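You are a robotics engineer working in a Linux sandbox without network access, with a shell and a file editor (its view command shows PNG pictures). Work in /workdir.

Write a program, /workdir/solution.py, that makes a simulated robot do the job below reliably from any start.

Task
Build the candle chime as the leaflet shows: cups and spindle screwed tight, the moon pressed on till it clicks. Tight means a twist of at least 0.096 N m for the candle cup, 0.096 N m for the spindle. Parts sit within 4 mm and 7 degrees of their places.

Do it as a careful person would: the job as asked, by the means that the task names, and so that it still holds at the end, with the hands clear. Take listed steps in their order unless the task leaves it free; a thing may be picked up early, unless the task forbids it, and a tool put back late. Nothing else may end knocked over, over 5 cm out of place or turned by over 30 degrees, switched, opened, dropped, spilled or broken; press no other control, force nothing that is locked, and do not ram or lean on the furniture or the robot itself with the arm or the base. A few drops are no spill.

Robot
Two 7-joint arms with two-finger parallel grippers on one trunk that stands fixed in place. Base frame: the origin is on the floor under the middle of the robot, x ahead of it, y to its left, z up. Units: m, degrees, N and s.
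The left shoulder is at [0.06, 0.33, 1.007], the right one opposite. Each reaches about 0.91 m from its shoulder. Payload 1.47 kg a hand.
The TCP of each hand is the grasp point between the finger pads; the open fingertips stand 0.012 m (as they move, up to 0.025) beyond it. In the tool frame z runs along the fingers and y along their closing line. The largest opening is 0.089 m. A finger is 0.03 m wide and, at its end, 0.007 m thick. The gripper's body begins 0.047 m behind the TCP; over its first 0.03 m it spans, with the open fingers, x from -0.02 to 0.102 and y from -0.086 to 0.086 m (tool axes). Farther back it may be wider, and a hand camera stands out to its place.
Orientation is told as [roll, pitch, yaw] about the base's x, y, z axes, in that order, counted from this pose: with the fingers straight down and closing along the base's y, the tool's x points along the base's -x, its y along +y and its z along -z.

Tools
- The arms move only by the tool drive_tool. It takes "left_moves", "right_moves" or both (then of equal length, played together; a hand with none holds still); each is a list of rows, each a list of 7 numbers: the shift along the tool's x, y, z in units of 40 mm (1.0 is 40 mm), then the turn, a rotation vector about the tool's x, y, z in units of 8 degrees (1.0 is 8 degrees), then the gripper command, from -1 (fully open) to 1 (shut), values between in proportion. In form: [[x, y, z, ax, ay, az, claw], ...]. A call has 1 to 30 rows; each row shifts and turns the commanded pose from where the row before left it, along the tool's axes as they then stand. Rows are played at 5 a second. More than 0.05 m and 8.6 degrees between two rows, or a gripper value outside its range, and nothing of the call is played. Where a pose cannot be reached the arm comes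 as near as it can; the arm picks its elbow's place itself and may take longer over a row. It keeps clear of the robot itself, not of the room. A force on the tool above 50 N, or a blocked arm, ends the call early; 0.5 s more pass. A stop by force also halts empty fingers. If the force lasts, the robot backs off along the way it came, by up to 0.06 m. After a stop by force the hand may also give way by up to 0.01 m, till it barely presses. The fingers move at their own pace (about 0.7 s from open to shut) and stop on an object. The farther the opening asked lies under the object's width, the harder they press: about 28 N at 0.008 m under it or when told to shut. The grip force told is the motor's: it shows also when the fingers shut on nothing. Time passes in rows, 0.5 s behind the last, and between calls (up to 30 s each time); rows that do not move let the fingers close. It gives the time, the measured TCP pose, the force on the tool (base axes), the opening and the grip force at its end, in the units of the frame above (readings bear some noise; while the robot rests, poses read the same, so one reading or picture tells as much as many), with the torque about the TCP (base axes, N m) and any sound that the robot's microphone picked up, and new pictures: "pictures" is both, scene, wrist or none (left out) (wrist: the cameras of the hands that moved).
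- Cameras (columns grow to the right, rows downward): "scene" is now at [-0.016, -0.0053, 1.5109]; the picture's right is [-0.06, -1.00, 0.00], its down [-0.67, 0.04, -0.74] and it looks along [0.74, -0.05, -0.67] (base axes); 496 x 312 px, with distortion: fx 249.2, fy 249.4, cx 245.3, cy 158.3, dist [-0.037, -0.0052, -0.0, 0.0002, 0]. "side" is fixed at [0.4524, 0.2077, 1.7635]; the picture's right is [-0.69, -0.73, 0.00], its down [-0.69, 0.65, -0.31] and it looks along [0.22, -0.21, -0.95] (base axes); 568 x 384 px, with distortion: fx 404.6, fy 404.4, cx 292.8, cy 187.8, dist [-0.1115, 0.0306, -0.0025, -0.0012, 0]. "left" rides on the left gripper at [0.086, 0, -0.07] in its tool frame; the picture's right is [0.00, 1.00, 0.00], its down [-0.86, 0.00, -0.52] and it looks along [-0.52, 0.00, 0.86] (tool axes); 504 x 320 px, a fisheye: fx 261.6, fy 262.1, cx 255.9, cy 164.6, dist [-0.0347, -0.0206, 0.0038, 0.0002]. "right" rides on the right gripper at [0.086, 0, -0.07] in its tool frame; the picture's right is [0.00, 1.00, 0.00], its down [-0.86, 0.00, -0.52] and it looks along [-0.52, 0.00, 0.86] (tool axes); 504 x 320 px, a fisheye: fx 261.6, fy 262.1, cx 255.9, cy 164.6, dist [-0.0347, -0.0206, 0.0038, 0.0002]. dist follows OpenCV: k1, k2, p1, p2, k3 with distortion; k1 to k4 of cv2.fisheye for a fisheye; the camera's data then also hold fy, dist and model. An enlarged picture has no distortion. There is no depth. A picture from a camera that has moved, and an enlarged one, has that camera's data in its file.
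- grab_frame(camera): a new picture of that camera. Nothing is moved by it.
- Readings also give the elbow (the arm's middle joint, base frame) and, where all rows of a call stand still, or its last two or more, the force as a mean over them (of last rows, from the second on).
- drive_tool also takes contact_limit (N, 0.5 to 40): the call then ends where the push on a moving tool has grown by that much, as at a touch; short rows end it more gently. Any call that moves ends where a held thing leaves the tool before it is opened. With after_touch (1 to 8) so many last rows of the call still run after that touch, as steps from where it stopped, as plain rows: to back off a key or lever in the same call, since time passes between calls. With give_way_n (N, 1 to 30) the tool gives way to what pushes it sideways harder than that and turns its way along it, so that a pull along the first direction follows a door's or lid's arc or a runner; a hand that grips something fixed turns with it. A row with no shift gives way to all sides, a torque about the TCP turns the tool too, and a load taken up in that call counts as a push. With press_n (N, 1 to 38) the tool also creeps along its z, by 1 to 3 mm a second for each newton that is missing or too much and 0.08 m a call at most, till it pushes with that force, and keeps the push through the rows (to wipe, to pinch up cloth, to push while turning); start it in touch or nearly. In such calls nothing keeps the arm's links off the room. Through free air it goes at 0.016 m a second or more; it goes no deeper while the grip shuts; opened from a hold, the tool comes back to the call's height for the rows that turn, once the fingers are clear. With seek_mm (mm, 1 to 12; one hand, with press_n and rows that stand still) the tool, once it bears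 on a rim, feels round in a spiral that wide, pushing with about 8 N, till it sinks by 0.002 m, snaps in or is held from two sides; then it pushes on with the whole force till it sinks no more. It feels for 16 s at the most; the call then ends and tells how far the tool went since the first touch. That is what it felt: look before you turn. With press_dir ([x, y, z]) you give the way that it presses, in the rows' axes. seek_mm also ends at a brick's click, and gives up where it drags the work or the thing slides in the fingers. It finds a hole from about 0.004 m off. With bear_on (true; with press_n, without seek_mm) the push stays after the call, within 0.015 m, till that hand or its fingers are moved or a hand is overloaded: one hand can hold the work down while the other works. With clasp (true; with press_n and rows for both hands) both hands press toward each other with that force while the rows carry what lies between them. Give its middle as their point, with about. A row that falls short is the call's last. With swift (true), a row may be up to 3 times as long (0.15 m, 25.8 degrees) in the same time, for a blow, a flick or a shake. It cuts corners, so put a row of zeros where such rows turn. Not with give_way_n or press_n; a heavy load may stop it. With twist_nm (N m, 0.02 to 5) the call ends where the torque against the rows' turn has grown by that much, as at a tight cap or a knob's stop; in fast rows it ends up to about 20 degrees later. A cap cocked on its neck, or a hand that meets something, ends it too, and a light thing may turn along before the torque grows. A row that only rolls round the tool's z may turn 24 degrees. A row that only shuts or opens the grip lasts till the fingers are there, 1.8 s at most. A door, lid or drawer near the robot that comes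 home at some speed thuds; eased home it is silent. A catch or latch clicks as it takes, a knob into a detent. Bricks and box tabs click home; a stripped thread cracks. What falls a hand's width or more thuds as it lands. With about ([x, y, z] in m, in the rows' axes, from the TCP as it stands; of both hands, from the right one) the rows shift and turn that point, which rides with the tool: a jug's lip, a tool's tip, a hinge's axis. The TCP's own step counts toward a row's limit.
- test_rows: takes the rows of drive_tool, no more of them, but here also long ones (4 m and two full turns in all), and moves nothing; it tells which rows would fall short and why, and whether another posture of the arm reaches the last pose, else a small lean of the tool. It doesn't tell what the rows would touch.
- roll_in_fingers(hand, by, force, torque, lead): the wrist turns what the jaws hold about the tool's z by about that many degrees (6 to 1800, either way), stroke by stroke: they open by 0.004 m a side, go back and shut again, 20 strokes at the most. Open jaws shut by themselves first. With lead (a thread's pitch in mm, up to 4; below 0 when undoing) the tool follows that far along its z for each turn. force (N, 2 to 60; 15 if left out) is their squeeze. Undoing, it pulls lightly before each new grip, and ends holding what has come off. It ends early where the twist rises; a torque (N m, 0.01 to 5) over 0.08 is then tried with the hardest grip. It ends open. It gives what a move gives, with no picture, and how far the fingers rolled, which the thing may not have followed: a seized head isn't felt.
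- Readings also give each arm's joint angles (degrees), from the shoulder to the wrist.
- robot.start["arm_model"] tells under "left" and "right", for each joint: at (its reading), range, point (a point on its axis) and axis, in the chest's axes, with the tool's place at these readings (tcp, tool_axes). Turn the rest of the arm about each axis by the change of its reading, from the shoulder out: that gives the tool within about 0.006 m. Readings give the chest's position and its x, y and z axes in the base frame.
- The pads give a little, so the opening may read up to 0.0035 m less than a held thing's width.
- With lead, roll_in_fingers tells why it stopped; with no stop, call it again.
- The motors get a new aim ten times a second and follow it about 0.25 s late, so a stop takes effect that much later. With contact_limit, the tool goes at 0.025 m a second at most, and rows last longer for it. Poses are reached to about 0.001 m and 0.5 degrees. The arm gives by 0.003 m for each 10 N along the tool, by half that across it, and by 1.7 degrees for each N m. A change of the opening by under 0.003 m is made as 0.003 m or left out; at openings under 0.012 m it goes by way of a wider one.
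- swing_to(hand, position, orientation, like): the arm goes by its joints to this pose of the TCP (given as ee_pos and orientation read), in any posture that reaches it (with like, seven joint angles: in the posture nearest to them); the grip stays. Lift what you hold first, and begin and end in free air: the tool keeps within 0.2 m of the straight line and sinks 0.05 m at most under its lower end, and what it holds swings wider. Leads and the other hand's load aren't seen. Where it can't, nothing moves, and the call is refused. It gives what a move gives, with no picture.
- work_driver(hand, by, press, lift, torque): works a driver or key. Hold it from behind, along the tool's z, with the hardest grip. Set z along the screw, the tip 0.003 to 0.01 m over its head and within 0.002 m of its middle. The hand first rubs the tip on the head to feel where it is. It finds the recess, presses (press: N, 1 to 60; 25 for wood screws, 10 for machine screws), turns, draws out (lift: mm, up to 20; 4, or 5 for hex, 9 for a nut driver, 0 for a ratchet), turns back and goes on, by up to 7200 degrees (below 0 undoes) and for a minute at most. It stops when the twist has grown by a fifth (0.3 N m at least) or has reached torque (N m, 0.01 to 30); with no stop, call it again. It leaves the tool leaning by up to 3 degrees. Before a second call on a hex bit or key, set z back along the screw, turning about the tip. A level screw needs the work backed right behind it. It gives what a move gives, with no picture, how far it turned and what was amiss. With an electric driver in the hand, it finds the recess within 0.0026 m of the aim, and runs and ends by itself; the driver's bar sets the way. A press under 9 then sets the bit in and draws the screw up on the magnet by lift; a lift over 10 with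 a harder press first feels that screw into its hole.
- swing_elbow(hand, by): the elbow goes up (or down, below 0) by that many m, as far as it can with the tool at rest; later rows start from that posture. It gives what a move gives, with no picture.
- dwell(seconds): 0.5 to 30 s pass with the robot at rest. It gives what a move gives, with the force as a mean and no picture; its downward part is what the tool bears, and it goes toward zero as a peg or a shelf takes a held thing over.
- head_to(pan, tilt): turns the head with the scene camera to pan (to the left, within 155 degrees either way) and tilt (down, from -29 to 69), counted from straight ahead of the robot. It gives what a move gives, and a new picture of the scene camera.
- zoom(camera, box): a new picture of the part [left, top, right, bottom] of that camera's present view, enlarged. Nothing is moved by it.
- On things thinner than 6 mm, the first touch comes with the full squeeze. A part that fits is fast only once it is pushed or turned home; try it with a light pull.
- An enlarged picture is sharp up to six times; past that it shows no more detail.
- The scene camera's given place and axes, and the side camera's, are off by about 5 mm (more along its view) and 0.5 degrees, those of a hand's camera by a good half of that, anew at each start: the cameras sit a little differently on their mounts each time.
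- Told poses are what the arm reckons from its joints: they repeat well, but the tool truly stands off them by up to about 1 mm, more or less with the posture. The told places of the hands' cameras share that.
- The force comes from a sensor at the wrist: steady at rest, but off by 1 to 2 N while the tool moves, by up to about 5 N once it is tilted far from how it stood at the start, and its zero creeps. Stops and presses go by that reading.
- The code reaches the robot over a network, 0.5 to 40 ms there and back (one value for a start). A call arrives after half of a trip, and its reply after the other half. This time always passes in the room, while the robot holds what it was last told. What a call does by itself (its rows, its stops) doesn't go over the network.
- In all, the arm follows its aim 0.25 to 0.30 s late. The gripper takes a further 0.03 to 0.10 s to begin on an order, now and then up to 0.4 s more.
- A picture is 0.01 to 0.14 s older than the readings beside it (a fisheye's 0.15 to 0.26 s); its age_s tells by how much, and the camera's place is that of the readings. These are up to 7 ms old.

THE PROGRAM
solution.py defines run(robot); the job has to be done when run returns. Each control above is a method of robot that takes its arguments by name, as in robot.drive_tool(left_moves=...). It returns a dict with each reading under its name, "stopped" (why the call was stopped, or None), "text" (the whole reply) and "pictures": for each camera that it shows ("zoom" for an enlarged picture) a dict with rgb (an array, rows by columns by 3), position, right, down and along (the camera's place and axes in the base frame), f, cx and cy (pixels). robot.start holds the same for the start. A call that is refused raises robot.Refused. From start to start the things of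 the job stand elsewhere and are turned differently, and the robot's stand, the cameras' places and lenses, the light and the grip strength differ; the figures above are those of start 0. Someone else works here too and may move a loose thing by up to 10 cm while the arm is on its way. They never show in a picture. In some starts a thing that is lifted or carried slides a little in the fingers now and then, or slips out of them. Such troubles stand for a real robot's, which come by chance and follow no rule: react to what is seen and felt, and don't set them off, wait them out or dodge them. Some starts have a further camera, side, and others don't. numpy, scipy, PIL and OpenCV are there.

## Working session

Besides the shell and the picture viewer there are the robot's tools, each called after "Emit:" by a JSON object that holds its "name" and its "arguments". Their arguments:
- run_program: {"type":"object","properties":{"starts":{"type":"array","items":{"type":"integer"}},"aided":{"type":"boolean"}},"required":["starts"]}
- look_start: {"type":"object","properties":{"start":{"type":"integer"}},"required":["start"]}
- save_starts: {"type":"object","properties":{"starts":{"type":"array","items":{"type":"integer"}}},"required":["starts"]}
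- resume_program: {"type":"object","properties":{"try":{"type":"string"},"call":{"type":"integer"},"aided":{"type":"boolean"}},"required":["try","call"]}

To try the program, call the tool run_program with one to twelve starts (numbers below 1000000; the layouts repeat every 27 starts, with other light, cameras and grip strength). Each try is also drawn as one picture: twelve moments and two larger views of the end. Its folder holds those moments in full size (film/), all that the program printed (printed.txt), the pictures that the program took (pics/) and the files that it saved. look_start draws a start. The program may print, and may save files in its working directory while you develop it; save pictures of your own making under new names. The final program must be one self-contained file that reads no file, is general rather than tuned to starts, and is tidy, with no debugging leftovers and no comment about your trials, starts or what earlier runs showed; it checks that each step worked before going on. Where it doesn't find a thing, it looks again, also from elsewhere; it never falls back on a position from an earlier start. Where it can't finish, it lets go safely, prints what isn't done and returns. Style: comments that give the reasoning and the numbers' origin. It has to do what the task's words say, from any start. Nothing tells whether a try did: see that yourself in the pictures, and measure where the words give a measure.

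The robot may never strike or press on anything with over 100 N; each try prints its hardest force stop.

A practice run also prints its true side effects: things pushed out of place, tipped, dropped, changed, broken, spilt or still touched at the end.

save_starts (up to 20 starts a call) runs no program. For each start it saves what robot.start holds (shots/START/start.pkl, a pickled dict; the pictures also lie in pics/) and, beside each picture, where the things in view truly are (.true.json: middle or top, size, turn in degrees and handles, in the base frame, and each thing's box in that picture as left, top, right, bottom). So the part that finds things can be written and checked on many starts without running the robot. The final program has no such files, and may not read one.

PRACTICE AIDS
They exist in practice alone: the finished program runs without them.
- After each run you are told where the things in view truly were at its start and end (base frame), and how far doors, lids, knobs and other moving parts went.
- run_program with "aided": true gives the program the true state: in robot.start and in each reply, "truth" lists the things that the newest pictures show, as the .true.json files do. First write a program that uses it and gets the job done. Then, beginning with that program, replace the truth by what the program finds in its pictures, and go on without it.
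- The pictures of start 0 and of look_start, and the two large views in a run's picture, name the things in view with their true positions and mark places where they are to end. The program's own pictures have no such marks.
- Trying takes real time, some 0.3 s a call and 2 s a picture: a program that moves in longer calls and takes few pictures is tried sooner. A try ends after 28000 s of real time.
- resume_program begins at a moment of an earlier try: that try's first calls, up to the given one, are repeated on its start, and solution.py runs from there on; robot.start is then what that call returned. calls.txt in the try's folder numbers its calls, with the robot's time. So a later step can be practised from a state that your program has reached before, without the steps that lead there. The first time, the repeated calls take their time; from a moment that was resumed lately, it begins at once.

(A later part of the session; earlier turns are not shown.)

```bash
cd /workdir; for s in 36 33; do awk '/======== screw spindle/{f=1} /======== fit candle/{f=0} f' runs/030_start$s/log.txt | grep "^##" | cut -c3-60 | tr '\n' ';' | sed 's/ twist//g'; echo; echo; done;  awk '/======== screw spindle/{f=1} /======== fit candle/{f=0} f' runs/030_start36/log.txt | grep -B14 -A6 "confirm 0.071" | cut -c1-170
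```

```text
 ======== screw spindle t 923.5 wall 1328; plan spindle right w 9.7 cost 0.8 lean 23 head [ 86. -53.; measure   {'base': (0.99, 394), 'spin': (0.74, 470)} base; stroke 139 z 6.9; 41 0.01; 44 0.036; 46 0.05; 49 0.056; 51 0.042; 54 0.042; 56 0.036; stroke 139 z 5.5; stroke 139 z 5.9; stroke 139 z 6.0; stroke 139 z 4.3; stroke 139 z 4.5; stroke 139 z 4.5; stroke 139 z 3.3; stroke 139 z 3.3; stroke 139 z 2.4; stroke 139 z 2.7; stroke 139 z 1.3; stroke 139 z 1.6; stroke 139 z -0.0; stroke 139 z 1.4; 113 0.015; 116 0.033; 118 0.112; confirm 0.071; stroke 118 z 0.2; 20 0.083; 23 0.087; 25 0.105; confirm 0.097; plan spindle right w 24 cost 5.0 lean 51 head [94. 58.] c; measure   {'base': (0.93, 338), 'spin': (0.81, 688)} base; 6 0.05; 8 0.207; confirm 0.19; measure   {'base': (0.83, 791), 'colu': (0.73, 215), 'bel; check spindle 0.79 evidence 126 [-0.   -0.31  1.46] [ 0.4;

 ======== screw spindle t 925.0 wall 1331; plan spindle right w 9.7 cost 1.4 lean 26 head [ 82. -33.; measure   {'base': (0.99, 378), 'spin': (0.77, 466)} base; stroke 116 z 6.0; stroke 116 z 6.9; stroke 116 z 6.4; stroke 116 z 5.1; stroke 116 z 5.2; stroke 116 z 6.6; stroke 116 z 5.3; stroke 116 z 4.6; stroke 116 z 4.7; stroke 116 z 4.7; stroke 116 z 4.1; stroke 116 z 3.6; stroke 116 z 3.2; stroke 116 z 3.0; stroke 116 z 1.8; stroke 116 z 1.6; stroke 116 z 2.4; stroke 116 z 1.9; 79 0.077; 81 0.118; confirm 0.088; plan spindle right w 24 cost 5.1 lean 41 head [94. 64.] c; measure   {'base': (0.96, 306), 'spin': (0.72, 534)} base; 3 0.03; 6 0.159; 8 0.201; confirm 0.176; measure   {'base': (0.82, 774), 'colu': (0.75, 274), 'bel; check spindle 0.7 evidence 78 [-0.12  0.05  0.04] [ 0.21 ;

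456 t 1099.9 r 19 {'twist_nm': 0.09} p [0.6826, -0.1351, 0.9504] F [0.7, -0.5, 0.7] T [-0.18, 0.1, -0.06] w 0.0099 j [26, 25, -6, 92, -19, 48, 57] stopped in row 17 (righ
457 t 1101.2 r 4  p [0.6812, -0.1348, 0.9503] F [0.82, 0.1, 0.88] T [-0.04, 0.01, -0.04] w 0.0099 j [27, 25, -6, 92, -20, 49, 60]  
## twist 113 0.015
458 t 1102.6 r 4  p [0.6815, -0.1347, 0.9503] F [0.68, 0.32, 0.83] T [0.02, 0.09, -0.02] w 0.0099 j [28, 26, -7, 91, -20, 50, 62]  
## twist 116 0.033
459 t 1103.9 r 4  p [0.6819, -0.1344, 0.9503] F [1.25, 0.07, 0.88] T [0.0, 0.08, 0.06] w 0.0099 j [28, 26, -7, 90, -20, 51, 65]  
## twist 118 0.112
460 t 1105.0 r 3  p [0.6819, -0.1344, 0.9503] F [1.25, 0.15, 0.85] T [-0.01, 0.11, 0.05] w 0.0099 j [28, 26, -7, 90, -20, 51, 65]  
461 t 1106.1 r 3  p [0.6819, -0.1344, 0.9503] F [1.21, 0.15, 0.85] T [0.0, 0.07, 0.05] w 0.0099 j [28, 26, -7, 90, -20, 51, 65]  
462 t 1107.3 r 3  p [0.6819, -0.1344, 0.9503] F [1.19, 0.16, 0.88] T [0.0, 0.08, 0.04] w 0.0099 j [28, 26, -7, 90, -20, 51, 65]  
463 t 1108.2 r 1  p [0.6818, -0.1344, 0.9503] F [0.47, 0.07, 0.83] T [0.0, 0.1, -0.03] w 0.0231 j [28, 26, -7, 90, -20, 51, 65]  
464 t 1109.3 r 3  p [0.6819, -0.1344, 0.9503] F [0.3, 0.08, 0.8] T [0.02, 0.1, -0.03] w 0.0231 j [28, 26, -7, 90, -20, 51, 65]  
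465 t 1110.4 r 3  p [0.6819, -0.1344, 0.9503] F [0.3, 0.08, 0.81] T [-0.01, 0.08, -0.03] w 0.0231 j [28, 26, -7, 90, -20, 51, 65]  
466 t 1111.6 r 3  p [0.6819, -0.1344, 0.9503] F [0.3, 0.09, 0.83] T [0.0, 0.08, -0.03] w 0.0231 j [28, 26, -7, 90, -20, 51, 65]  
## confirm 0.071
## stroke 118 z 0.2
467 t 1115.3 r 16  p [0.6905, -0.1525, 0.9516] F [-0.9, 0.2, 1.3] T [-0.1, -0.13, -0.04] w 0.0231 j [-11, 36, 28, 77, 7, 64, -78]  
468 t 1116.4 r 3  p [0.6905, -0.1526, 0.9512] F [-0.58, 0.34, 1.03] T [-0.09, -0.1, -0.04] w 0.0231 j [-11, 36, 28, 77, 7, 64, -78]  
469 t 1117.5 r 3  p [0.6905, -0.1526, 0.9512] F [-0.62, 0.32, 1.04] T [-0.1, -0.06, -0.02] w 0.0231 j [-11, 36, 28, 77, 7, 64, -78]  
470 t 1119.3 r 19 {'twist_nm': 0.09} p [0.6882, -0.1513, 0.9513] F [-0.5, 0.6, 1.6] T [-0.12, -0.02, -0.06] w 0.0096 j [-10, 30, 25, 88, 9, 52, -62] stopped in row 4 (rig
471 t 1120.7 r 4  p [0.6876, -0.1508, 0.9513] F [-0.34, 0.35, 3.45] T [-0.01, -0.03, 0.05] w 0.0096 j [-9, 29, 25, 89, 9, 51, -59]  
```

Emit:
{"name": "run_program", "arguments": {"starts": [37,38,62,54], "aided": true}}

```text
start 37: the program ran to its end; ended at 2596 s after 1184 calls; force stops 0; side effects: none; picture: runs/031_start37/film.png
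truly, at the start (base frame, m): chime candle middle [0.587, 0.29, 0.798], turned -90.0 degrees; chime candle middle [0.637, 0.29, 0.798], turned -90.0 degrees; chime candle middle [0.687, 0.29, 0.798], turned -90.0 degrees; chime candle middle [0.737, 0.29, 0.798], turned -90.0 degrees; chime column middle [0.667, 0.22, 0.819], turned -90.0 degrees; bell bar middle [0.837, -0.04, 0.776], turned -90.0 degrees; dome bell middle [0.551, -0.177, 0.757], turned 52.0 degrees; dome bell middle [0.617, -0.175, 0.757], turned -90.0 degrees; star carrier middle [0.782, -0.255, 0.769], turned -90.0 degrees; star striker middle [0.582, -0.375, 0.8], turned -105.0 degrees; star striker middle [0.642, -0.375, 0.8], turned -85.0 degrees; star striker middle [0.702, -0.375, 0.8], turned -65.0 degrees; vane wheel middle [0.792, 0.2, 0.771], turned -90.0 degrees; candle cup middle [0.622, 0.228, 0.764], turned 14.0 degrees; candle cup middle [0.511, -0.014, 0.755], turned -85.0 degrees; candle cup middle [0.556, -0.248, 0.764], turned 144.0 degrees
truly, at the end (base frame, m): chime candle middle [0.733, 0.003, 0.818], turned -122.0 degrees; chime candle middle [0.733, -0.084, 0.818], turned 151.0 degrees; chime candle middle [0.647, 0.002, 0.818], turned -89.0 degrees; chime candle middle [0.647, -0.084, 0.818], turned -119.0 degrees; chime column middle [0.687, -0.043, 0.825], turned 90.0 degrees; bell bar middle [0.682, -0.053, 0.896], turned -157.0 degrees; dome bell middle [0.646, -0.075, 0.888], turned -107.0 degrees; dome bell middle [0.635, -0.073, 0.88], turned -48.0 degrees; star carrier middle [0.781, -0.255, 0.769], turned -90.0 degrees; star striker middle [0.582, -0.375, 0.801], turned -106.0 degrees; star striker middle [0.642, -0.375, 0.8], turned 46.0 degrees;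 star striker middle [0.702, -0.375, 0.8], turned -65.0 degrees; vane wheel middle [0.792, 0.2, 0.771], turned -90.0 degrees; candle cup middle [0.647, 0.003, 0.773], turned 12.0 degrees; candle cup middle [0.733, 0.002, 0.773], turned 166.0 degrees; candle cup middle [0.733, -0.084, 0.773], turned -127.0 degrees
call 390 trouble: DROP column at [626. 125. 836.] tilt 33
call 463 trouble: DROP bell bar at [ 737. -179.  878.] tilt 41
call 529 trouble: DROP spindle at [ 680. -301.  935.] tilt 37
call 558 trouble: the fingers shut to 0 mm instead of 10
call 591 trouble: the fingers shut to 0 mm instead of 10
call 618 trouble: the spindle is no longer where it was seen
call 669 trouble: no hand can get at the spindle
FAILED fit spindle
call 692 trouble: DROP candle at [676. 166. 848.] tilt 41
call 767 trouble: the left hand finds no free way (None)
call 920 trouble: DROP bell at [ 627. -201.  833.] tilt 31
call 972 trouble: the bell is not seen in its seat
call 1009 trouble: the bell bar is no longer where it was seen
call 1043 trouble: the fingers shut to 26 mm instead of 36
call 1102 trouble: the bell is not seen in its seat
FAILED fit bell
call 1129 trouble: the fingers are stopped on their way to the bell
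call 1144 trouble: no bell is to be seen
call 1157 trouble: no bell is to be seen
call 1170 trouble: no bell is to be seen
call 1183 trouble: no bell is to be seen
FAILED fit bell
built 10 t 2595.9 calls 1184 wall 3859

start 38: the program ran to its end; ended at 3597 s after 1654 calls; force stops 10, the hardest at 73 N; side effects: chime star1 is still touched; chime board is still touched; picture: runs/031_start38/film.png
truly, at the start (base frame, m): chime candle middle [0.587, 0.29, 0.798], turned -90.0 degrees; chime candle middle [0.637, 0.29, 0.798], turned -90.0 degrees; chime candle middle [0.687, 0.29, 0.798], turned -90.0 degrees; chime candle middle [0.737, 0.29, 0.798], turned -90.0 degrees; chime column middle [0.667, 0.22, 0.819], turned -90.0 degrees; bell bar middle [0.837, -0.04, 0.776], turned -90.0 degrees; dome bell middle [0.745, 0.098, 0.757], turned -173.0 degrees; dome bell middle [0.607, -0.159, 0.757], turned 163.0 degrees; star carrier middle [0.782, -0.255, 0.769], turned -90.0 degrees; star striker middle [0.582, -0.375, 0.8], turned -105.0 degrees; star striker middle [0.642, -0.375, 0.8], turned -85.0 degrees; star striker middle [0.702, -0.375, 0.8], turned -65.0 degrees; vane wheel middle [0.792, 0.2, 0.771], turned -90.0 degrees; candle cup middle [0.77, 0.373, 0.755], turned -64.0 degrees; candle cup middle [0.511, 0.196, 0.755], turned 155.0 degrees; candle cup middle [0.514, -0.131, 0.755], turned -131.0 degrees
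truly, at the end (base frame, m): chime candle middle [0.776, -0.14, 0.818], turned 63.0 degrees; chime candle middle [0.751, -0.222, 0.818], turned -32.0 degrees; chime candle middle [0.693, -0.115, 0.818], turned -104.0 degrees; chime candle middle [0.797, 0.146, 0.755], turned 125.0 degrees; chime column middle [0.721, -0.171, 0.825], turned -17.0 degrees; bell bar middle [0.721, -0.174, 0.894], turned -112.0 degrees; dome bell middle [0.74, -0.126, 0.895], turned 124.0 degrees; dome bell middle [0.702, -0.222, 0.891], turned 119.0 degrees; star carrier middle [0.714, -0.195, 0.96], turned 162.0 degrees; star striker middle [0.697, -0.25, 0.941], turned 171.0 degrees; star striker middle [0.718, -0.102, 0.987], turned -130.0 degrees; star striker middle [0.71, -0.378, 0.8], turned -68.0 degrees; vane wheel middle [0.83, 0.192, 0.771], turned -93.0 degrees; candle cup middle [0.669, -0.197, 0.773], turned -33.0 degrees; candle cup middle [0.694, -0.115, 0.773], turned 52.0 degrees; candle cup middle [0.776, -0.14, 0.773], turned -121.0 degrees
all 1526 trouble: the left hand finds no free way (None)
call 1536 trouble: the left hand finds no free way (stopped in row 2 (left hand): the arm was blocked (hand on something outside); the commanded pose is now the measured one)
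call 1544 trouble: the left hand finds no free way (None)
call 1550 trouble: the left hand finds no free way (None)
FAILED align striker
call 1556 trouble: the left hand finds no free way (stopped in row 2 (left hand): the arm was blocked; the commanded pose is now the measured one)
call 1560 trouble: the left hand finds no free way (stopped in row 2 (left hand): the arm was blocked (hand on something outside); the commanded pose is now the measured one)
call 1564 trouble: the left hand finds no free way (None)
call 1568 trouble: the left hand finds no free way (None)
call 1572 trouble: the left hand finds no free way (None)
FAILED fit vane wheel
call 1576 trouble: the left hand finds no free way (None)
call 1580 trouble: the left hand finds no free way (stopped in row 2 (left hand): the arm was blocked (hand on something outside); the commanded pose is now the measured one)
call 1584 trouble: the left hand finds no free way (None)
call 1588 trouble: the left hand finds no free way (None)
call 1592 trouble: the left hand finds no free way (None)
FAILED fit moon
call 1596 trouble: the left hand finds no free way (None)
call 1600 trouble: the left hand finds no free way (None)
call 1604 trouble: the left hand finds no free way (None)
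call 1608 trouble: the left hand finds no free way (None)
call 1612 trouble: the left hand finds no free way (None)
FAILED align star carrier
call 1616 trouble: the left hand finds no free way (None)
call 1620 trouble: the left hand finds no free way (None)
call 1624 trouble: the left hand finds no free way (None)
call 1628 trouble: the left hand finds no free way (None)
call 1632 trouble: the left hand finds no free way (None)
FAILED align striker
call 1636 trouble: the left hand finds no free way (None)
call 1640 trouble: the left hand finds no free way (stopped in row 2 (left hand): the arm was blocked (hand on something outside); the commanded pose is now the measured one)
call 1644 trouble: the left hand finds no free way (stopped in row 2 (left hand): the arm was blocked (hand on something outside); the commanded pose is now the measured one)
call 1648 trouble: the left hand finds no free way (None)
call 1654 trouble: the left hand finds no free way (None)
built 14 t 3596.7 calls 1654 wall 5456

start 62: the program ran to its end; ended at 3595 s after 1529 calls; force stops 0; side effects: none; picture: runs/031_start62/film.png
truly, at the start (base frame, m): chime candle middle [0.587, 0.19, 0.798], turned -90.0 degrees; chime candle middle [0.637, 0.19, 0.798], turned -90.0 degrees; chime candle middle [0.687, 0.19, 0.798], turned -90.0 degrees; chime candle middle [0.737, 0.19, 0.798], turned -90.0 degrees; chime column middle [0.667, 0.12, 0.819], turned -90.0 degrees; bell bar middle [0.837, -0.14, 0.776], turned -90.0 degrees; dome bell middle [0.717, -0.008, 0.757], turned -49.0 degrees; dome bell middle [0.527, -0.366, 0.754], turned -123.0 degrees; star carrier middle [0.782, -0.355, 0.769], turned -90.0 degrees; star striker middle [0.582, -0.475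, 0.8], turned -105.0 degrees; star striker middle [0.642, -0.475, 0.8], turned -85.0 degrees; star striker middle [0.702, -0.475, 0.8], turned -65.0 degrees; vane wheel middle [0.792, 0.1, 0.771], turned -90.0 degrees; candle cup middle [0.728, 0.269, 0.755], turned 102.0 degrees; candle cup middle [0.685, 0.05, 0.764], turned 27.0 degrees; candle cup middle [0.681, -0.277, 0.764], turned 179.0 degrees
truly, at the end (base frame, m): chime candle middle [0.735, -0.097, 0.818], turned -122.0 degrees; chime candle middle [0.735, -0.184, 0.818], turned -90.0 degrees; chime candle middle [0.633, 0.167, 0.772], turned 119.0 degrees; chime candle middle [0.65, -0.183, 0.818], turned -38.0 degrees; chime column middle [0.692, -0.14, 0.825], turned 90.0 degrees; bell bar middle [0.693, -0.14, 0.894], turned -91.0 degrees; dome bell middle [0.692, -0.192, 0.893], turned 80.0 degrees; dome bell middle [0.693, -0.087, 0.893], turned 145.0 degrees; star carrier middle [0.683, -0.123, 0.962], turned 30.0 degrees; star striker middle [0.77, -0.141, 0.95], turned -91.0 degrees; star striker middle [0.655, -0.072, 0.95], turned 90.0 degrees; star striker middle [0.653, -0.207, 0.95], turned 89.0 degrees; vane wheel middle [0.693, -0.14, 0.981], turned -90.0 degrees; candle cup middle [0.728, 0.269, 0.755], turned 102.0 degrees; candle cup middle [0.736, -0.098, 0.773], turned -31.0 degrees; candle cup middle [0.735, -0.184, 0.773], turned -158.0 degrees
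call 224 trouble: DROP cup at [ 620. -341.  833.] tilt 63
call 295 trouble: the left hand finds no free way (None)
call 295 trouble: the left hand finds no free way (None)
call 295 trouble: the left hand finds no free way (None)
call 295 trouble: the left hand finds no free way (None)
FAILED fit cup
call 295 trouble: the left hand finds no free way (None)
call 337 trouble: DROP cup at [693. -11. 841.] tilt 62
call 436 trouble: DROP column at [660. 105. 847.] tilt 39
call 480 trouble: the column has slipped too far in the fingers
call 551 trouble: DROP bell bar at [764. -33. 862.] tilt 41
call 619 trouble: DROP spindle at [ 654. -367.  912.] tilt 35
call 797 trouble: DROP candle at [629.  84. 837.] tilt 25
call 839 trouble: the candle has slipped too far in the fingers
call 916 trouble: DROP candle at [619. 165. 824.] tilt 56
call 938 trouble: the candle is no longer where it was seen
call 1009 trouble: DROP bell at [677.  38. 864.] tilt 44
call 1089 trouble: DROP bell at [ 621. -371.  893.] tilt 39
call 1159 trouble: DROP star carrier at [ 788. -320.  822.] tilt 28
call 1336 trouble: DROP vane wheel at [785. 124. 849.] tilt 27
call 1416 trouble: DROP moon at [612.  65. 853.] tilt 46
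built 17 t 3595.3 calls 1529 wall 5379

start 54: the program ran to its end; ended at 5501 s after 2187 calls; force stops 0; side effects: none; picture: runs/031_start54/film.png
truly, at the start (base frame, m): chime candle middle [0.587, 0.29, 0.798], turned -90.0 degrees; chime candle middle [0.637, 0.29, 0.798], turned -90.0 degrees; chime candle middle [0.687, 0.29, 0.798], turned -90.0 degrees; chime candle middle [0.737, 0.29, 0.798], turned -90.0 degrees; chime column middle [0.667, 0.22, 0.819], turned -90.0 degrees; bell bar middle [0.837, -0.04, 0.776], turned -90.0 degrees; dome bell middle [0.742, 0.109, 0.757], turned -17.0 degrees; dome bell middle [0.513, -0.139, 0.748], turned 46.0 degrees; star carrier middle [0.782, -0.255, 0.769], turned -90.0 degrees; star striker middle [0.582, -0.375, 0.8], turned -105.0 degrees; star striker middle [0.642, -0.375, 0.8], turned -85.0 degrees; star striker middle [0.702, -0.375, 0.8], turned -65.0 degrees; vane wheel middle [0.792, 0.2, 0.771], turned -90.0 degrees; candle cup middle [0.6, 0.361, 0.755], turned 58.0 degrees; candle cup middle [0.526, 0.143, 0.755], turned -19.0 degrees; candle cup middle [0.748, -0.374, 0.764], turned 23.0 degrees
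truly, at the end (base frame, m): chime candle middle [0.665, 0.205, 0.775], turned -78.0 degrees; chime candle middle [0.732, -0.002, 0.818], turned 146.0 degrees; chime candle middle [0.647, -0.089, 0.818], turned -173.0 degrees; chime candle middle [0.737, 0.29, 0.798], turned -90.0 degrees; chime column middle [0.689, -0.045, 0.825], turned 90.0 degrees; bell bar middle [0.69, -0.045, 0.894], turned -92.0 degrees; dome bell middle [0.691, 0.007, 0.893], turned -167.0 degrees; dome bell middle [0.687, -0.097, 0.893], turned 41.0 degrees; star carrier middle [0.709, -0.045, 0.962], turned -89.0 degrees; star striker middle [0.646, -0.315, 0.754], turned -163.0 degrees; star striker middle [0.652, -0.114, 0.948], turned -89.0 degrees; star striker middle [0.767, -0.043, 0.949], turned -57.0 degrees; vane wheel middle [0.69, -0.045, 0.981], turned 91.0 degrees; candle cup middle [0.647, -0.089, 0.773], turned -102.0 degrees; candle cup middle [0.646, -0.003, 0.773], turned -132.0 degrees; candle cup middle [0.733, -0.088, 0.773], turned 48.0 degrees
call 285 trouble: DROP cup at [651. 122. 888.] tilt 32
call 412 trouble: DROP column at [684. 156. 878.] tilt 30
call 479 trouble: DROP bell bar at [ 791. -210.  813.] tilt 32
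call 541 trouble: the spindle has left the fingers
call 688 trouble: DROP candle at [625. 212. 871.] tilt 31
call 745 trouble: the candle is no longer where it was seen
call 762 trouble: the candle is no longer where it was seen
call 801 trouble: the candle is no longer where it was seen
call 864 trouble: the candle is no longer where it was seen
call 880 trouble: the candle is no longer where it was seen
FAILED fit candle
call 897 trouble: the candle is no longer where it was seen
call 913 trouble: the candle is no longer where it was seen
call 929 trouble: the candle is no longer where it was seen
call 945 trouble: the candle is no longer where it was seen
call 961 trouble: the candle is no longer where it was seen
FAILED fit candle
call 1020 trouble: DROP bell at [ 627. -163.  876.] tilt 87
call 1101 trouble: DROP bell at [679. 161. 857.] tilt 25
call 1163 trouble: DROP star carrier at [ 775. -280.  852.] tilt 29
call 1220 trouble: DROP striker at [ 652. -276.  853.] tilt 42
call 1282 trouble: DROP striker at [ 631. -316.  851.] tilt 49
call 1318 trouble: the fingers are stopped on their way to the striker
call 1428 trouble: the striker does not go into its seat
call 1463 trouble: the fingers shut to 0 mm instead of 4
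call 1586 trouble: the fingers shut to 8 mm instead of 4
call 1612 trouble: the fingers shut to 6 mm instead of 4
call 1634 trouble: the fingers are stopped on their way to the striker
call 1661 trouble: the striker has left the fingers
call 1686 trouble: the fingers are stopped on their way to the striker
FAILED fit striker
call 1764 trouble: no hand can turn the striker
call 1786 trouble: no hand can turn the striker
call 1808 trouble: no hand can turn the striker
call 1830 trouble: no hand can turn the striker
call 1852 trouble: no hand can turn the striker
FAILED align striker
call 1876 trouble: DROP vane wheel at [760. 161. 827.] tilt 19
call 1962 trouble: DROP moon at [ 615. -186.  805.] tilt 27
call 2063 trouble: no hand can turn the striker
call 2085 trouble: no hand can turn the striker
call 2107 trouble: no hand can turn the striker
call 2129 trouble: no hand can turn the striker
call 2151 trouble: no hand can turn the striker
FAILED align striker
built 16 t 5500.5 calls 2187 wall 8969
```

```bash
cd /workdir; ls; cat show.sh; wc -l src/*.py; ls runs | tail -20
```

```text
b1.py
b2.py
b2a.txt
b2b.txt
b3.py
build.sh
crop.py
d1.py
d10.py
d2.py
d3.py
d4.py
d5.py
d6.py
d6b.py
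d7.py
d8.py
d9.py
dev.py
dimfit.py
e1.py
e2.py
e3.py
ed1.py
ed2.py
ed3.py
ed4.py
ed5.py
ed6.py
el.py
el2.py
el3.py
el4.py
el5.py
eq.py
ex.py
exp.py
exp2.py
exp_drop.py
exp_el.py
final.py
geo.py
k1.py
lib0.py
lib1.py
m180.py
m2.py
models.py
mont.py
o.jpg
o.png
o1.txt
o2.txt
p1.py
p2.py
p3.py
p4.py
p5.py
pics
prog.py
prog_bg.py
q1.py
q2.py
q3.py
q4.py
q5.py
q6.py
r1.py
runs
s1.py
shots
show.sh
showtruth.py
solution.py
src
src_v4
src_v5
src_v6
src_v7
start0
sub.py
t1.py
t2.py
t3.py
t4.py
t5.py
v1.py
v10.py
v2.py
v3.py
v4.pk
v4.py
v5.py
v6.py
v7.py
v8.py
v9.py
show () 
{ 
    awk -v a=$2 -v b=$3 '$1+0>=a&&$1+0<=b&&$1!="##"{f=1} $1!="##"&&$1+0>b{f=0} f' runs/$1/log.txt | sed 's/stopped in row.*was asked.*/LIMIT/; s/array(//g; s/np.float64//g; s/ T \[[^]]*\]//' | grep -v " zoom " | cut -c1-${4:-230}
}
   231 src/a_geometry.py
   146 src/b_kit.py
   434 src/c_vision.py
   343 src/d_arm.py
   311 src/e_world.py
   223 src/f_plan.py
   683 src/g_job.py
  2371 total
024_start4
025_start12
025_start13
025_start3
025_start4
026_start3
027_start27
027_start28
027_start29
027_start32
028_start0
029_start0
030_start33
030_start34
030_start35
030_start36
031_start37
031_start38
031_start54
031_start62
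```

```bash
cd /workdir; cat src/a_geometry.py src/b_kit.py
```

```text
"""Builds the candle chime of the leaflet with two arms.

The program knows the kit's shapes but no places. It finds every part by
matching its outline to the cameras' pictures, searches a grip that is free
both where the part lies and where it goes, and measures part and seat together
with both hand cameras just before each joint is made. Joints are made under a
force limit and checked afterwards.

Lengths are in m (shapes in mm), angles in degrees unless said otherwise. Poses
are 4 x 4 matrices in the robot's base frame; most functions take stacks of them.
"""
import itertools
from dataclasses import dataclass
from functools import cached_property, partial

import cv2
import numpy as np
from scipy.sparse.csgraph import dijkstra
from scipy.spatial import KDTree
from scipy.spatial.transform import Rotation

MM = 0.001
DEG = np.pi / 180
UP = np.array([0.0, 0.0, 1.0])
FORBIDDEN = 10      # a cost from here up marks what must not be done
RANDOM = np.random.default_rng(0)


class Trouble(Exception):
    """A step did not work; the message says what was seen or felt."""


# ------------------------------------------------------------------ geometry

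def pose(position=(0, 0, 0), rotation=np.eye(3)):
    position = np.asarray(position, float)
    T = np.zeros(np.broadcast_shapes(position.shape[:-1], rotation.shape[:-2]) + (4, 4))
    T[..., :3, :3], T[..., :3, 3], T[..., 3, 3] = rotation, position, 1
    return T


def vector(x=0, y=0, z=0):
    return np.stack(np.broadcast_arrays(x, y, z), -1).astype(float)


def spin(rotvec):
    """Rotation matrices of rotation vectors (radians)."""
    return Rotation.from_rotvec(rotvec.reshape(-1, 3)).as_matrix().reshape(rotvec.shape + (3,))


def turn(x=0, y=0, z=0):
    """The pose that turns about the fixed x, y and z axes, in that order."""
    return pose(rotation=spin(vector(z=z) * DEG) @ spin(vector(y=y) * DEG) @ spin(vector(x=x) * DEG))


def move(x=0, y=0, z=0):
    return pose(vector(x, y, z))


def shift(x):
    """The pose of a correction: a translation and a rotation vector."""
    return pose(x[..., :3], spin(x[..., 3:]))


def inverse(T):
    R = np.swapaxes(T[..., :3, :3], -1, -2)
    return pose(-(R @ T[..., :3, 3:])[..., 0], R)


def apply(T, points):
    return points @ np.swapaxes(T[..., :3, :3], -1, -2) + T[..., None, :3, 3]


def dot(a, b):
    return (a * b).sum(-1)


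def length(v):
    return np.sqrt(dot(v, v))


def unit(v):
    return v / (length(v)[..., None] + 1e-12)


def angle(a, b):
    return np.arccos(np.clip(dot(unit(a), unit(b)), -1, 1)) / DEG


def angle_about(axis, a, b):
    """The signed angle from a to b, both at right angles to the axis."""
    return np.arctan2(dot(np.cross(a, b), axis), dot(a, b)) / DEG


def bearing(v):
    return np.arctan2(v[..., 1], v[..., 0]) / DEG


def wrap(degrees, period=360):
    return (degrees + period / 2) % period - period / 2


def rotvec(T):
    return Rotation.from_matrix(T[..., :3, :3]).as_rotvec()


def apart(A, B):
    """Distance and angle between poses."""
    cosine = ((A[..., :3, :3] * B[..., :3, :3]).sum((-1, -2)) - 1) / 2
    return length(A[..., :3, 3] - B[..., :3, 3]), np.arccos(np.clip(cosine, -1, 1)) / DEG


def line(A, B, step, degrees=8.0):
    """Evenly spaced poses from just after A to B."""
    distance, twist = apart(A, B)
    count = max(1, int(np.ceil(max(distance / step, twist / degrees) - 1e-6)))
    t = np.arange(1, count + 1)[:, None] / count
    return pose(A[:3, 3] + t * (B[:3, 3] - A[:3, 3]), A[:3, :3] @ spin(t * rotvec(inverse(A) @ B)))


def thinned(points, cell):
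    """One of the points in each cube; the cubes' size may differ from point to point."""
    cell = np.broadcast_to(cell, len(points))
    index = np.floor(points / cell[:, None]).astype(np.int64) @ [1, 1 << 14, 1 << 28]
    return points[np.unique(index + ((cell * 1e4).astype(np.int64) << 44), return_index=True)[1]]


def grid(*axes):
    return np.stack(np.meshgrid(*axes, indexing="ij"), -1).reshape(-1, len(axes))


def around(middle, half):
    """The middles of the faces of a box."""
    return middle + np.vstack([np.eye(3), -np.eye(3)]) * half


def search(cost, low, high, first=1500, batch=250, rounds=8, keep=25, seeds=()):
    """Minimises cost(rows of parameters, bar) in a box by a small evolution strategy.

    The costs here have many valleys and hard walls, so it starts from random
    samples and then varies the best, at step sizes from coarse to fine. A cost
    need not be worked out exactly once it is known to lie above the bar.
    Gives the best parameters and their cost.
    """
    low, high = np.array(low, float), np.array(high, float)
    best = np.vstack([RANDOM.uniform(low, high, (first, len(low))), *seeds])
    costs = cost(best, np.inf)
    for _ in range(rounds):
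        order = np.argsort(costs)[:keep]
        best, costs = best[order], costs[order]
        size = 10 ** RANDOM.uniform(-2.3, -0.5, (batch, 1)) * (RANDOM.random((batch, len(low))) < 0.6)
        parents = best[(RANDOM.random(batch) ** 2 * len(best)).astype(int)]
        trial = np.clip(parents + size * (high - low) * RANDOM.normal(size=size.shape), low, high)
        best, costs = np.vstack([best, trial]), np.r_[costs, cost(trial, costs[-1])]
    return best[costs.argmin()], costs.min()


# -------------------------------------------------------------------- shapes
# A solid is a "loft": a stack of closed rings with equally many corners, in mm.

def lathe(profile, at=(0, 0), sides=36):
    """A round solid from its (radius, height) profile."""
    a = np.arange(sides) * 2 * np.pi / sides
    return np.array([vector(at[0] + r * np.cos(a), at[1] + r * np.sin(a), z) for r, z in profile])


def prism(profile, at=(0, 0)):
    """A solid with rectangular rings from its (half length, half width, height) profile."""
    corners = np.array([(1, 1), (-1, 1), (-1, -1), (1, -1)])
    return np.array([vector(*(at + corners * (x, y)).T, z) for x, y, z in profile])


def square(profile):
    return prism([(half, half, z) for half, z in profile])


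def box(x, y, bottom, top, at=(0, 0)):
    return prism([(0, 0, bottom), (x, y, bottom), (x, y, top), (0, 0, top)], at)


def plate(outline, thickness, middle):
    """A flat solid in the x-z plane whose whole outline is seen from its middle."""
    x, z = np.transpose(outline)
    return np.array([vector(middle[0] + k * (x - middle[0]), side * thickness / 2, middle[1] + k * (z - middle[1]))
                     for k, side in ((0, -1), (1, -1), (1, 1), (0, 1))])


def turned(loft, **angles):
    return loft @ turn(**angles)[:3, :3].T


class Mesh:
    """Solids as triangles (for hiding), edges (for outlines) and a skin of points (for clearance)."""

    def __init__(self, *lofts):
        self.lofts = lofts
        triangles, edges, skin = [], [], []
        for loft in lofts:
            rings = loft * MM
            ahead = np.roll(rings, -1, 1)
            a, b, c, d = rings[:-1], ahead[:-1], ahead[1:], rings[1:]
            normal = np.cross(c - a, d - b)
            if dot(normal, a + b + c + d - 4 * rings.mean((0, 1))).sum() < 0:
                normal, b, d = -normal, d, b
            normal = unit(normal)
            triangles += [np.stack(corners, 2).reshape(-1, 3, 3) for corners in ((a, b, c), (a, c, d))]
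            edges.append(np.stack([rings[1:-1], ahead[1:-1], normal[:-1], normal[1:]], 2).reshape(-1, 4, 3))
            edges.append(np.stack([rings[:-1], rings[1:], np.roll(normal, 1, 1), normal], 2).reshape(-1, 4, 3))
            for p, q, r, s in np.stack([a, b, c, d], 2).reshape(-1, 4, 3):
                u, v = (np.linspace(0, 1, 2 + int(max(length(e), length(f)) / (1.5 * MM)))[:, None]
                        for e, f in ((q - p, r - s), (s - p, r - q)))
                skin.append(((1 - v[:, None]) * (p + u * (q - p)) + v[:, None] * (s + u * (r - s))).reshape(-1, 3))
        triangles = np.concatenate(triangles)
        self.triangles = triangles[length(np.cross(*np.diff(triangles, axis=1).swapaxes(0, 1))) > 1e-12]
        self.skin = thinned(np.concatenate(skin), 2 * MM)
        self.middle = (self.skin.min(0) + self.skin.max(0)) / 2
        self.radius = length(self.skin - self.middle).max()

        # Every edge between two differently facing faces is cut into pieces of 1 mm at most.
        start, end, left, right = np.concatenate(edges).swapaxes(0, 1)
        pieces = np.ceil(length(end - start) / MM - 1e-6).astype(int) * (dot(left, right) < 0.9999)
        i = np.repeat(np.arange(len(pieces)), pieces)
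        self.along = (end - start)[i] / pieces[i, None]
        self.points = start[i] + self.along * (np.arange(len(i)) - (np.cumsum(pieces) - pieces)[i] + 0.5)[:, None]
        self.left, self.right = left[i], right[i]
        self.sharp = dot(self.left, self.right) < np.cos(30 * DEG)

    def edges_from(self, eye):
        """The pieces that show as lines from the eye: the silhouette and sharp edges in front."""
        left, right = dot(self.left, eye - self.points) > 0, dot(self.right, eye - self.points) > 0
        return np.flatnonzero((left != right) | (self.sharp & left))


# ------------------------------------------------------------------- the kit
# Sizes are in mm, measured on close pictures of the parts. A part's frame has
# its origin in the middle of its underside and z up, as it sits in the chime.

@dataclass(frozen=True)
class Grip:
    """A stretch of a part, along z, that the pads may close on (mm)."""
    low: float
    high: float
    width: float
    flat: bool = False      # two faces across the part's y; else a round stretch
    at: float = 0           # where a round stretch's axis lies along the part's x

    def points(self, mesh):
        """Where the pads can bear, seen along their closing line."""
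        if not self.flat:
            return vector(self.at, 0, np.linspace(self.low, self.high, 40)) * MM
        x, y, z = mesh.skin.T / MM
        return mesh.skin[(abs(y - self.width / 2) < 0.3) & (z >= self.low) & (z <= self.high)] * (1, 0, 1)


@dataclass(eq=False)
class Kind:
    name: str
    colour: str
    mesh: Mesh
    period: float = 0       # it looks the same after this turn about z; 0 if round
    grips: tuple = ()       # a thread is tightened by the first
    depth: float = 0        # mm from first meeting its seat to sitting home
    short: float = 0        # mm of that which a thread or a catch holds back
    play: tuple = ()        # of the joint: mm sideways, degrees of tilt, degrees of spin
    lies: tuple = ((0, 0),)  # its ways to rest on a table: (spin, tilt) pairs
    holder: Mesh = None     # what it first stands on or in, in the part's frame
    raised: float = 0       # mm that this holder keeps it over the mat
    sunk: float = 0         # mm that it must rise to be out of this holder

    @property
    def spins_freely(self):
        return bool(self.play) and self.play[2] > 5


def base_mesh():
    rounded = [(82 + 2 * np.cos(a), 6 + 2 * np.sin(a)) for a in np.linspace(0, np.pi / 2, 5)]
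    studs = [lathe([(2.6, 8), (2.6, 15), (2, 16), (0, 16)], at, 18) for at in STUDS]
    socket = square([(13, 8), (13, 29), (12, 30), (7.85, 30), (6.35, 28.5), (6.35, 8), (0, 8)])
    return Mesh(lathe([(0, 0), (83, 0), (84, 1), *rounded, (0, 8)], sides=120), socket, *studs)


def column_mesh():
    rings = [corner for z in (30, 36, 101.5, 107.5) for corner in ((7.5, z - 2), (8.2, z), (7.5, z + 2))]
    return Mesh(square([(0, 0), (6, 0), (6, 24), (0, 24)]),
                lathe([(0, 24), (7.5, 24), *rings, (7.5, 113.6), (11, 116.6), (11, 119.6), (0, 119.6)]),
                square([(5, 119.6), (5, 122.7), (4, 124), (0, 124)]),
                lathe([(2.8, 124), (2.8, 133.8), (2.2, 135), (0, 135)], sides=18))


def bar_mesh():
    posts = [lathe([(5, 4.5), (5, 22), (1.9, 22), (1.9, 31.6), (0.6, 34), (0, 34)], (x, 0), 24) for x in (-52, 52)]
    return Mesh(prism([(5.3, 5.3, 0), (62, 10, 0), (62, 10, 4.5), (5.3, 5.3, 4.5), (5.3, 5.3, 0)]), *posts)


def carrier_mesh():
    eye = lathe([(2.2, 0), (6.5, 0), (6.5, 10), (3.3, 10), (2.2, 8.8), (2.2, 0)], (78, 0), 24)
    spokes = [turned(solid, z=a) for a in EYES for solid in (eye, box(32.5, 4, 0, 2, (39.5, 0)))]
    return Mesh(lathe([(2.65, 0), (8, 0), (8, 16), (2.65, 16), (2.65, 0)]), *spokes)


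def striker_mesh():
    a, r = np.arange(10) * 36 * DEG, np.tile([15, 7.3], 5)
    return Mesh(lathe([(0, 0), (1.75, 0), (1.75, 63), (6, 63), (6, 66), (1.75, 66), (1.75, 75), (0, 75)], sides=24),
                plate(np.c_[r * np.sin(a), 80.6 + r * np.cos(a)], 2, (0, 80.6)))


def vane_mesh():
    blade = plate([(7, -2.1), (50, -11.1), (54, -7.9), (54, 7.9), (50, 11.1), (7, 2.1)], 1, (30, 0))
    blades = [turned(turned(blade, x=112) + (0, 0, 5.5), z=a) for a in range(0, 360, 45)]
    return Mesh(lathe([(2.65, 0), (8, 0), (8, 21), (2.65, 21), (2.65, 0)]), *blades)


def moon_mesh():
    # The crescent is a disc less a smaller one; its opening faces 30 degrees over +x.
    back, hollow = (np.exp(1j * DEG * np.linspace(30 + horn, 390 - horn, 25)) for horn in (42, 60))
    back, hollow = 28j + 14 * back, 28j + 4.8 * np.exp(30j * DEG) + 10.15 * hollow
    crescent = np.stack([vector(rim.real, y, rim.imag)
                         for rim, y in ((back, -1.15), (back, 1.15), (hollow, 1.15), (hollow, -1.15))], 1)
    return Mesh(lathe([(0, 12), (2.5, 12), (2.5, 1), (3.4, 0), (7, 0), (7, 12.1), (2, 15), (0, 15)]), crescent)


STUDS = np.array([(1, 1), (1, -1), (-1, 1), (-1, -1)]) * 60 / np.sqrt(2)
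EYES = (90, 210, 330)
PEG = Mesh(lathe([(0, -12), (7, -12), (7, 0), (0, 0)]))

BASE = Kind("base", "brass", base_mesh(), period=90)
CUP = Kind("cup", "brass",
           Mesh(lathe([(0, 9), (2.7, 9), (2.7, 1), (3.7, 0), (9.5, 0), (9.5, 9.5), (14.5, 11.5), (14.5, 13),
                       (10.55, 13), (10.55, 31), (7.9, 31), (6.65, 29.6), (6.65, 13), (0, 13)])),
           grips=(Grip(14, 31, 21), Grip(0, 9.5, 19)), depth=8, short=3, play=(0.2, 0.5, 0),
           lies=((0, 0), (0, 102.5), (0, 180)))
COLUMN = Kind("column", "brass", column_mesh(), period=90,
              grips=(Grip(40, 98, 15),), depth=22, play=(0.2, 0.8, 1.5), lies=((0, 0), (0, 87.6)),
              holder=Mesh(square([(0, -2), (17, -2), (17, 17), (7, 17), (7, 0), (0, 0)])), raised=2, sunk=17)
BAR = Kind("bell bar", "brass", bar_mesh(), period=180,
           grips=(Grip(0, 4.5, 20, flat=True), Grip(5.5, 22, 10, at=52), Grip(5.5, 22, 10, at=-52)),
           depth=15.4, play=(0.3, 0.5, 2), lies=((0, 0), (0, 90), (0, 163)),
           holder=Mesh(*[box(4, 15, -10, 0, (x, 0)) for x in (-40, 40)]), raised=10)
SPINDLE = Kind("spindle", "brass",
               Mesh(lathe([(0, 12), (2.9, 12), (2.9, 1), (3.9, 0), (12, 0), (12, 15), (4.85, 19), (4.85, 72),
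                           (2.43, 72), (2.43, 119.6), (0.8, 122), (0, 122)])),
               grips=(Grip(0, 15, 24), Grip(21, 72, 9.7)), depth=10.9, short=6.5,
               play=(0.2, 0.3, 0), lies=((0, 0), (0, 95.2)))
CANDLE = Kind("candle", "other",
              Mesh(lathe([(0, 0), (6.15, 0), (6.15, 88), (2, 95), (0.5, 95), (0.5, 100), (0, 100)])),
              grips=(Grip(0, 88, 12.3),), depth=18, play=(0.4, 2, 0), lies=((0, 0), (0, 90)), raised=2, sunk=17)
BELL = Kind("bell", "silver",
            Mesh(lathe([(2.5, 16), (2.5, 15.3), (8, 14.8), (13.4, 12.4), (15, 10.9), (16, 8.9), (16.3, 5.8), (16.3, 0),
                        (17.8, 0), (17.8, 5.85), (17.45, 9.3), (16.25, 11.7), (14.4, 13.6), (8.26, 16.4), (2.5, 16.9),
                        (2.5, 16)])),
            grips=(Grip(0, 9, 35.5),), depth=27.2, play=(0.5, 2, 0), lies=((0, 0), (0, 20), (0, 180)))
CARRIER = Kind("star carrier", "brass", carrier_mesh(), period=120,
               grips=(Grip(2, 16, 16),), depth=50, play=(0.2, 0.8, 10), lies=((0, 0), (0, 180)),
               holder=PEG, raised=12, sunk=16)
STRIKER = Kind("striker", "silver", striker_mesh(), period=180,
               grips=(Grip(70, 96, 2, flat=True), Grip(0, 62, 3.5)), depth=63, play=(0.4, 1.5, 10),
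               lies=((0, 86),), raised=4, sunk=63)
VANE = Kind("vane wheel", "brass", vane_mesh(), period=45,
            grips=(Grip(7, 21, 16),), depth=34, play=(0.2, 0.8, 10), lies=((0, 0), (0, 165)),
            holder=PEG, raised=12, sunk=21)
MOON = Kind("moon", "silver", moon_mesh(), period=360,
            grips=(Grip(0, 12, 14), Grip(17, 42, 2.3, flat=True)), depth=9.3, short=1, play=(0.2, 1, 10),
            lies=((15, 95.7), (165, 95.7), (0, 0)))

# Candles and strikers first stand in rows in wooden stands: kind and place along the stand.
RACK = Kind("candle rack", "wood", Mesh(box(91, 16, 0, 19)), period=180)
BLOCK = Kind("striker block", "wood", Mesh(prism([(0, 0, 0), (72, 12, 0), (72, 12, 66), (71, 11, 67), (0, 0, 67)])),
             period=180)
SLOTS = {BLOCK: (STRIKER, (-60, 0, 60)), RACK: (CANDLE, (-75, -25, 25, 75))}

# How many there are of each; in the order of the search, large before small, since a small part fits into a large one.
COUNTS = {VANE: 1, CARRIER: 1, BAR: 1, COLUMN: 1, SPINDLE: 1, CANDLE: 4, STRIKER: 3, CUP: 4, BELL: 2, MOON: 1}

# The kit lies on a board with a green mat; the tray's origin is in the middle of the mat's top.
MAT_HEIGHT, TRAY_HALF = 9 * MM, np.array([164, 379]) * MM
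TRAY = Kind("tray", "mat", Mesh(prism([(164, 379, -9), (164, 379, -1), (158, 373, -1), (158, 373, 0), (156, 371, 0)])))
PLATE = (84 * MM, 8 * MM)   # the base plate's radius and height
```

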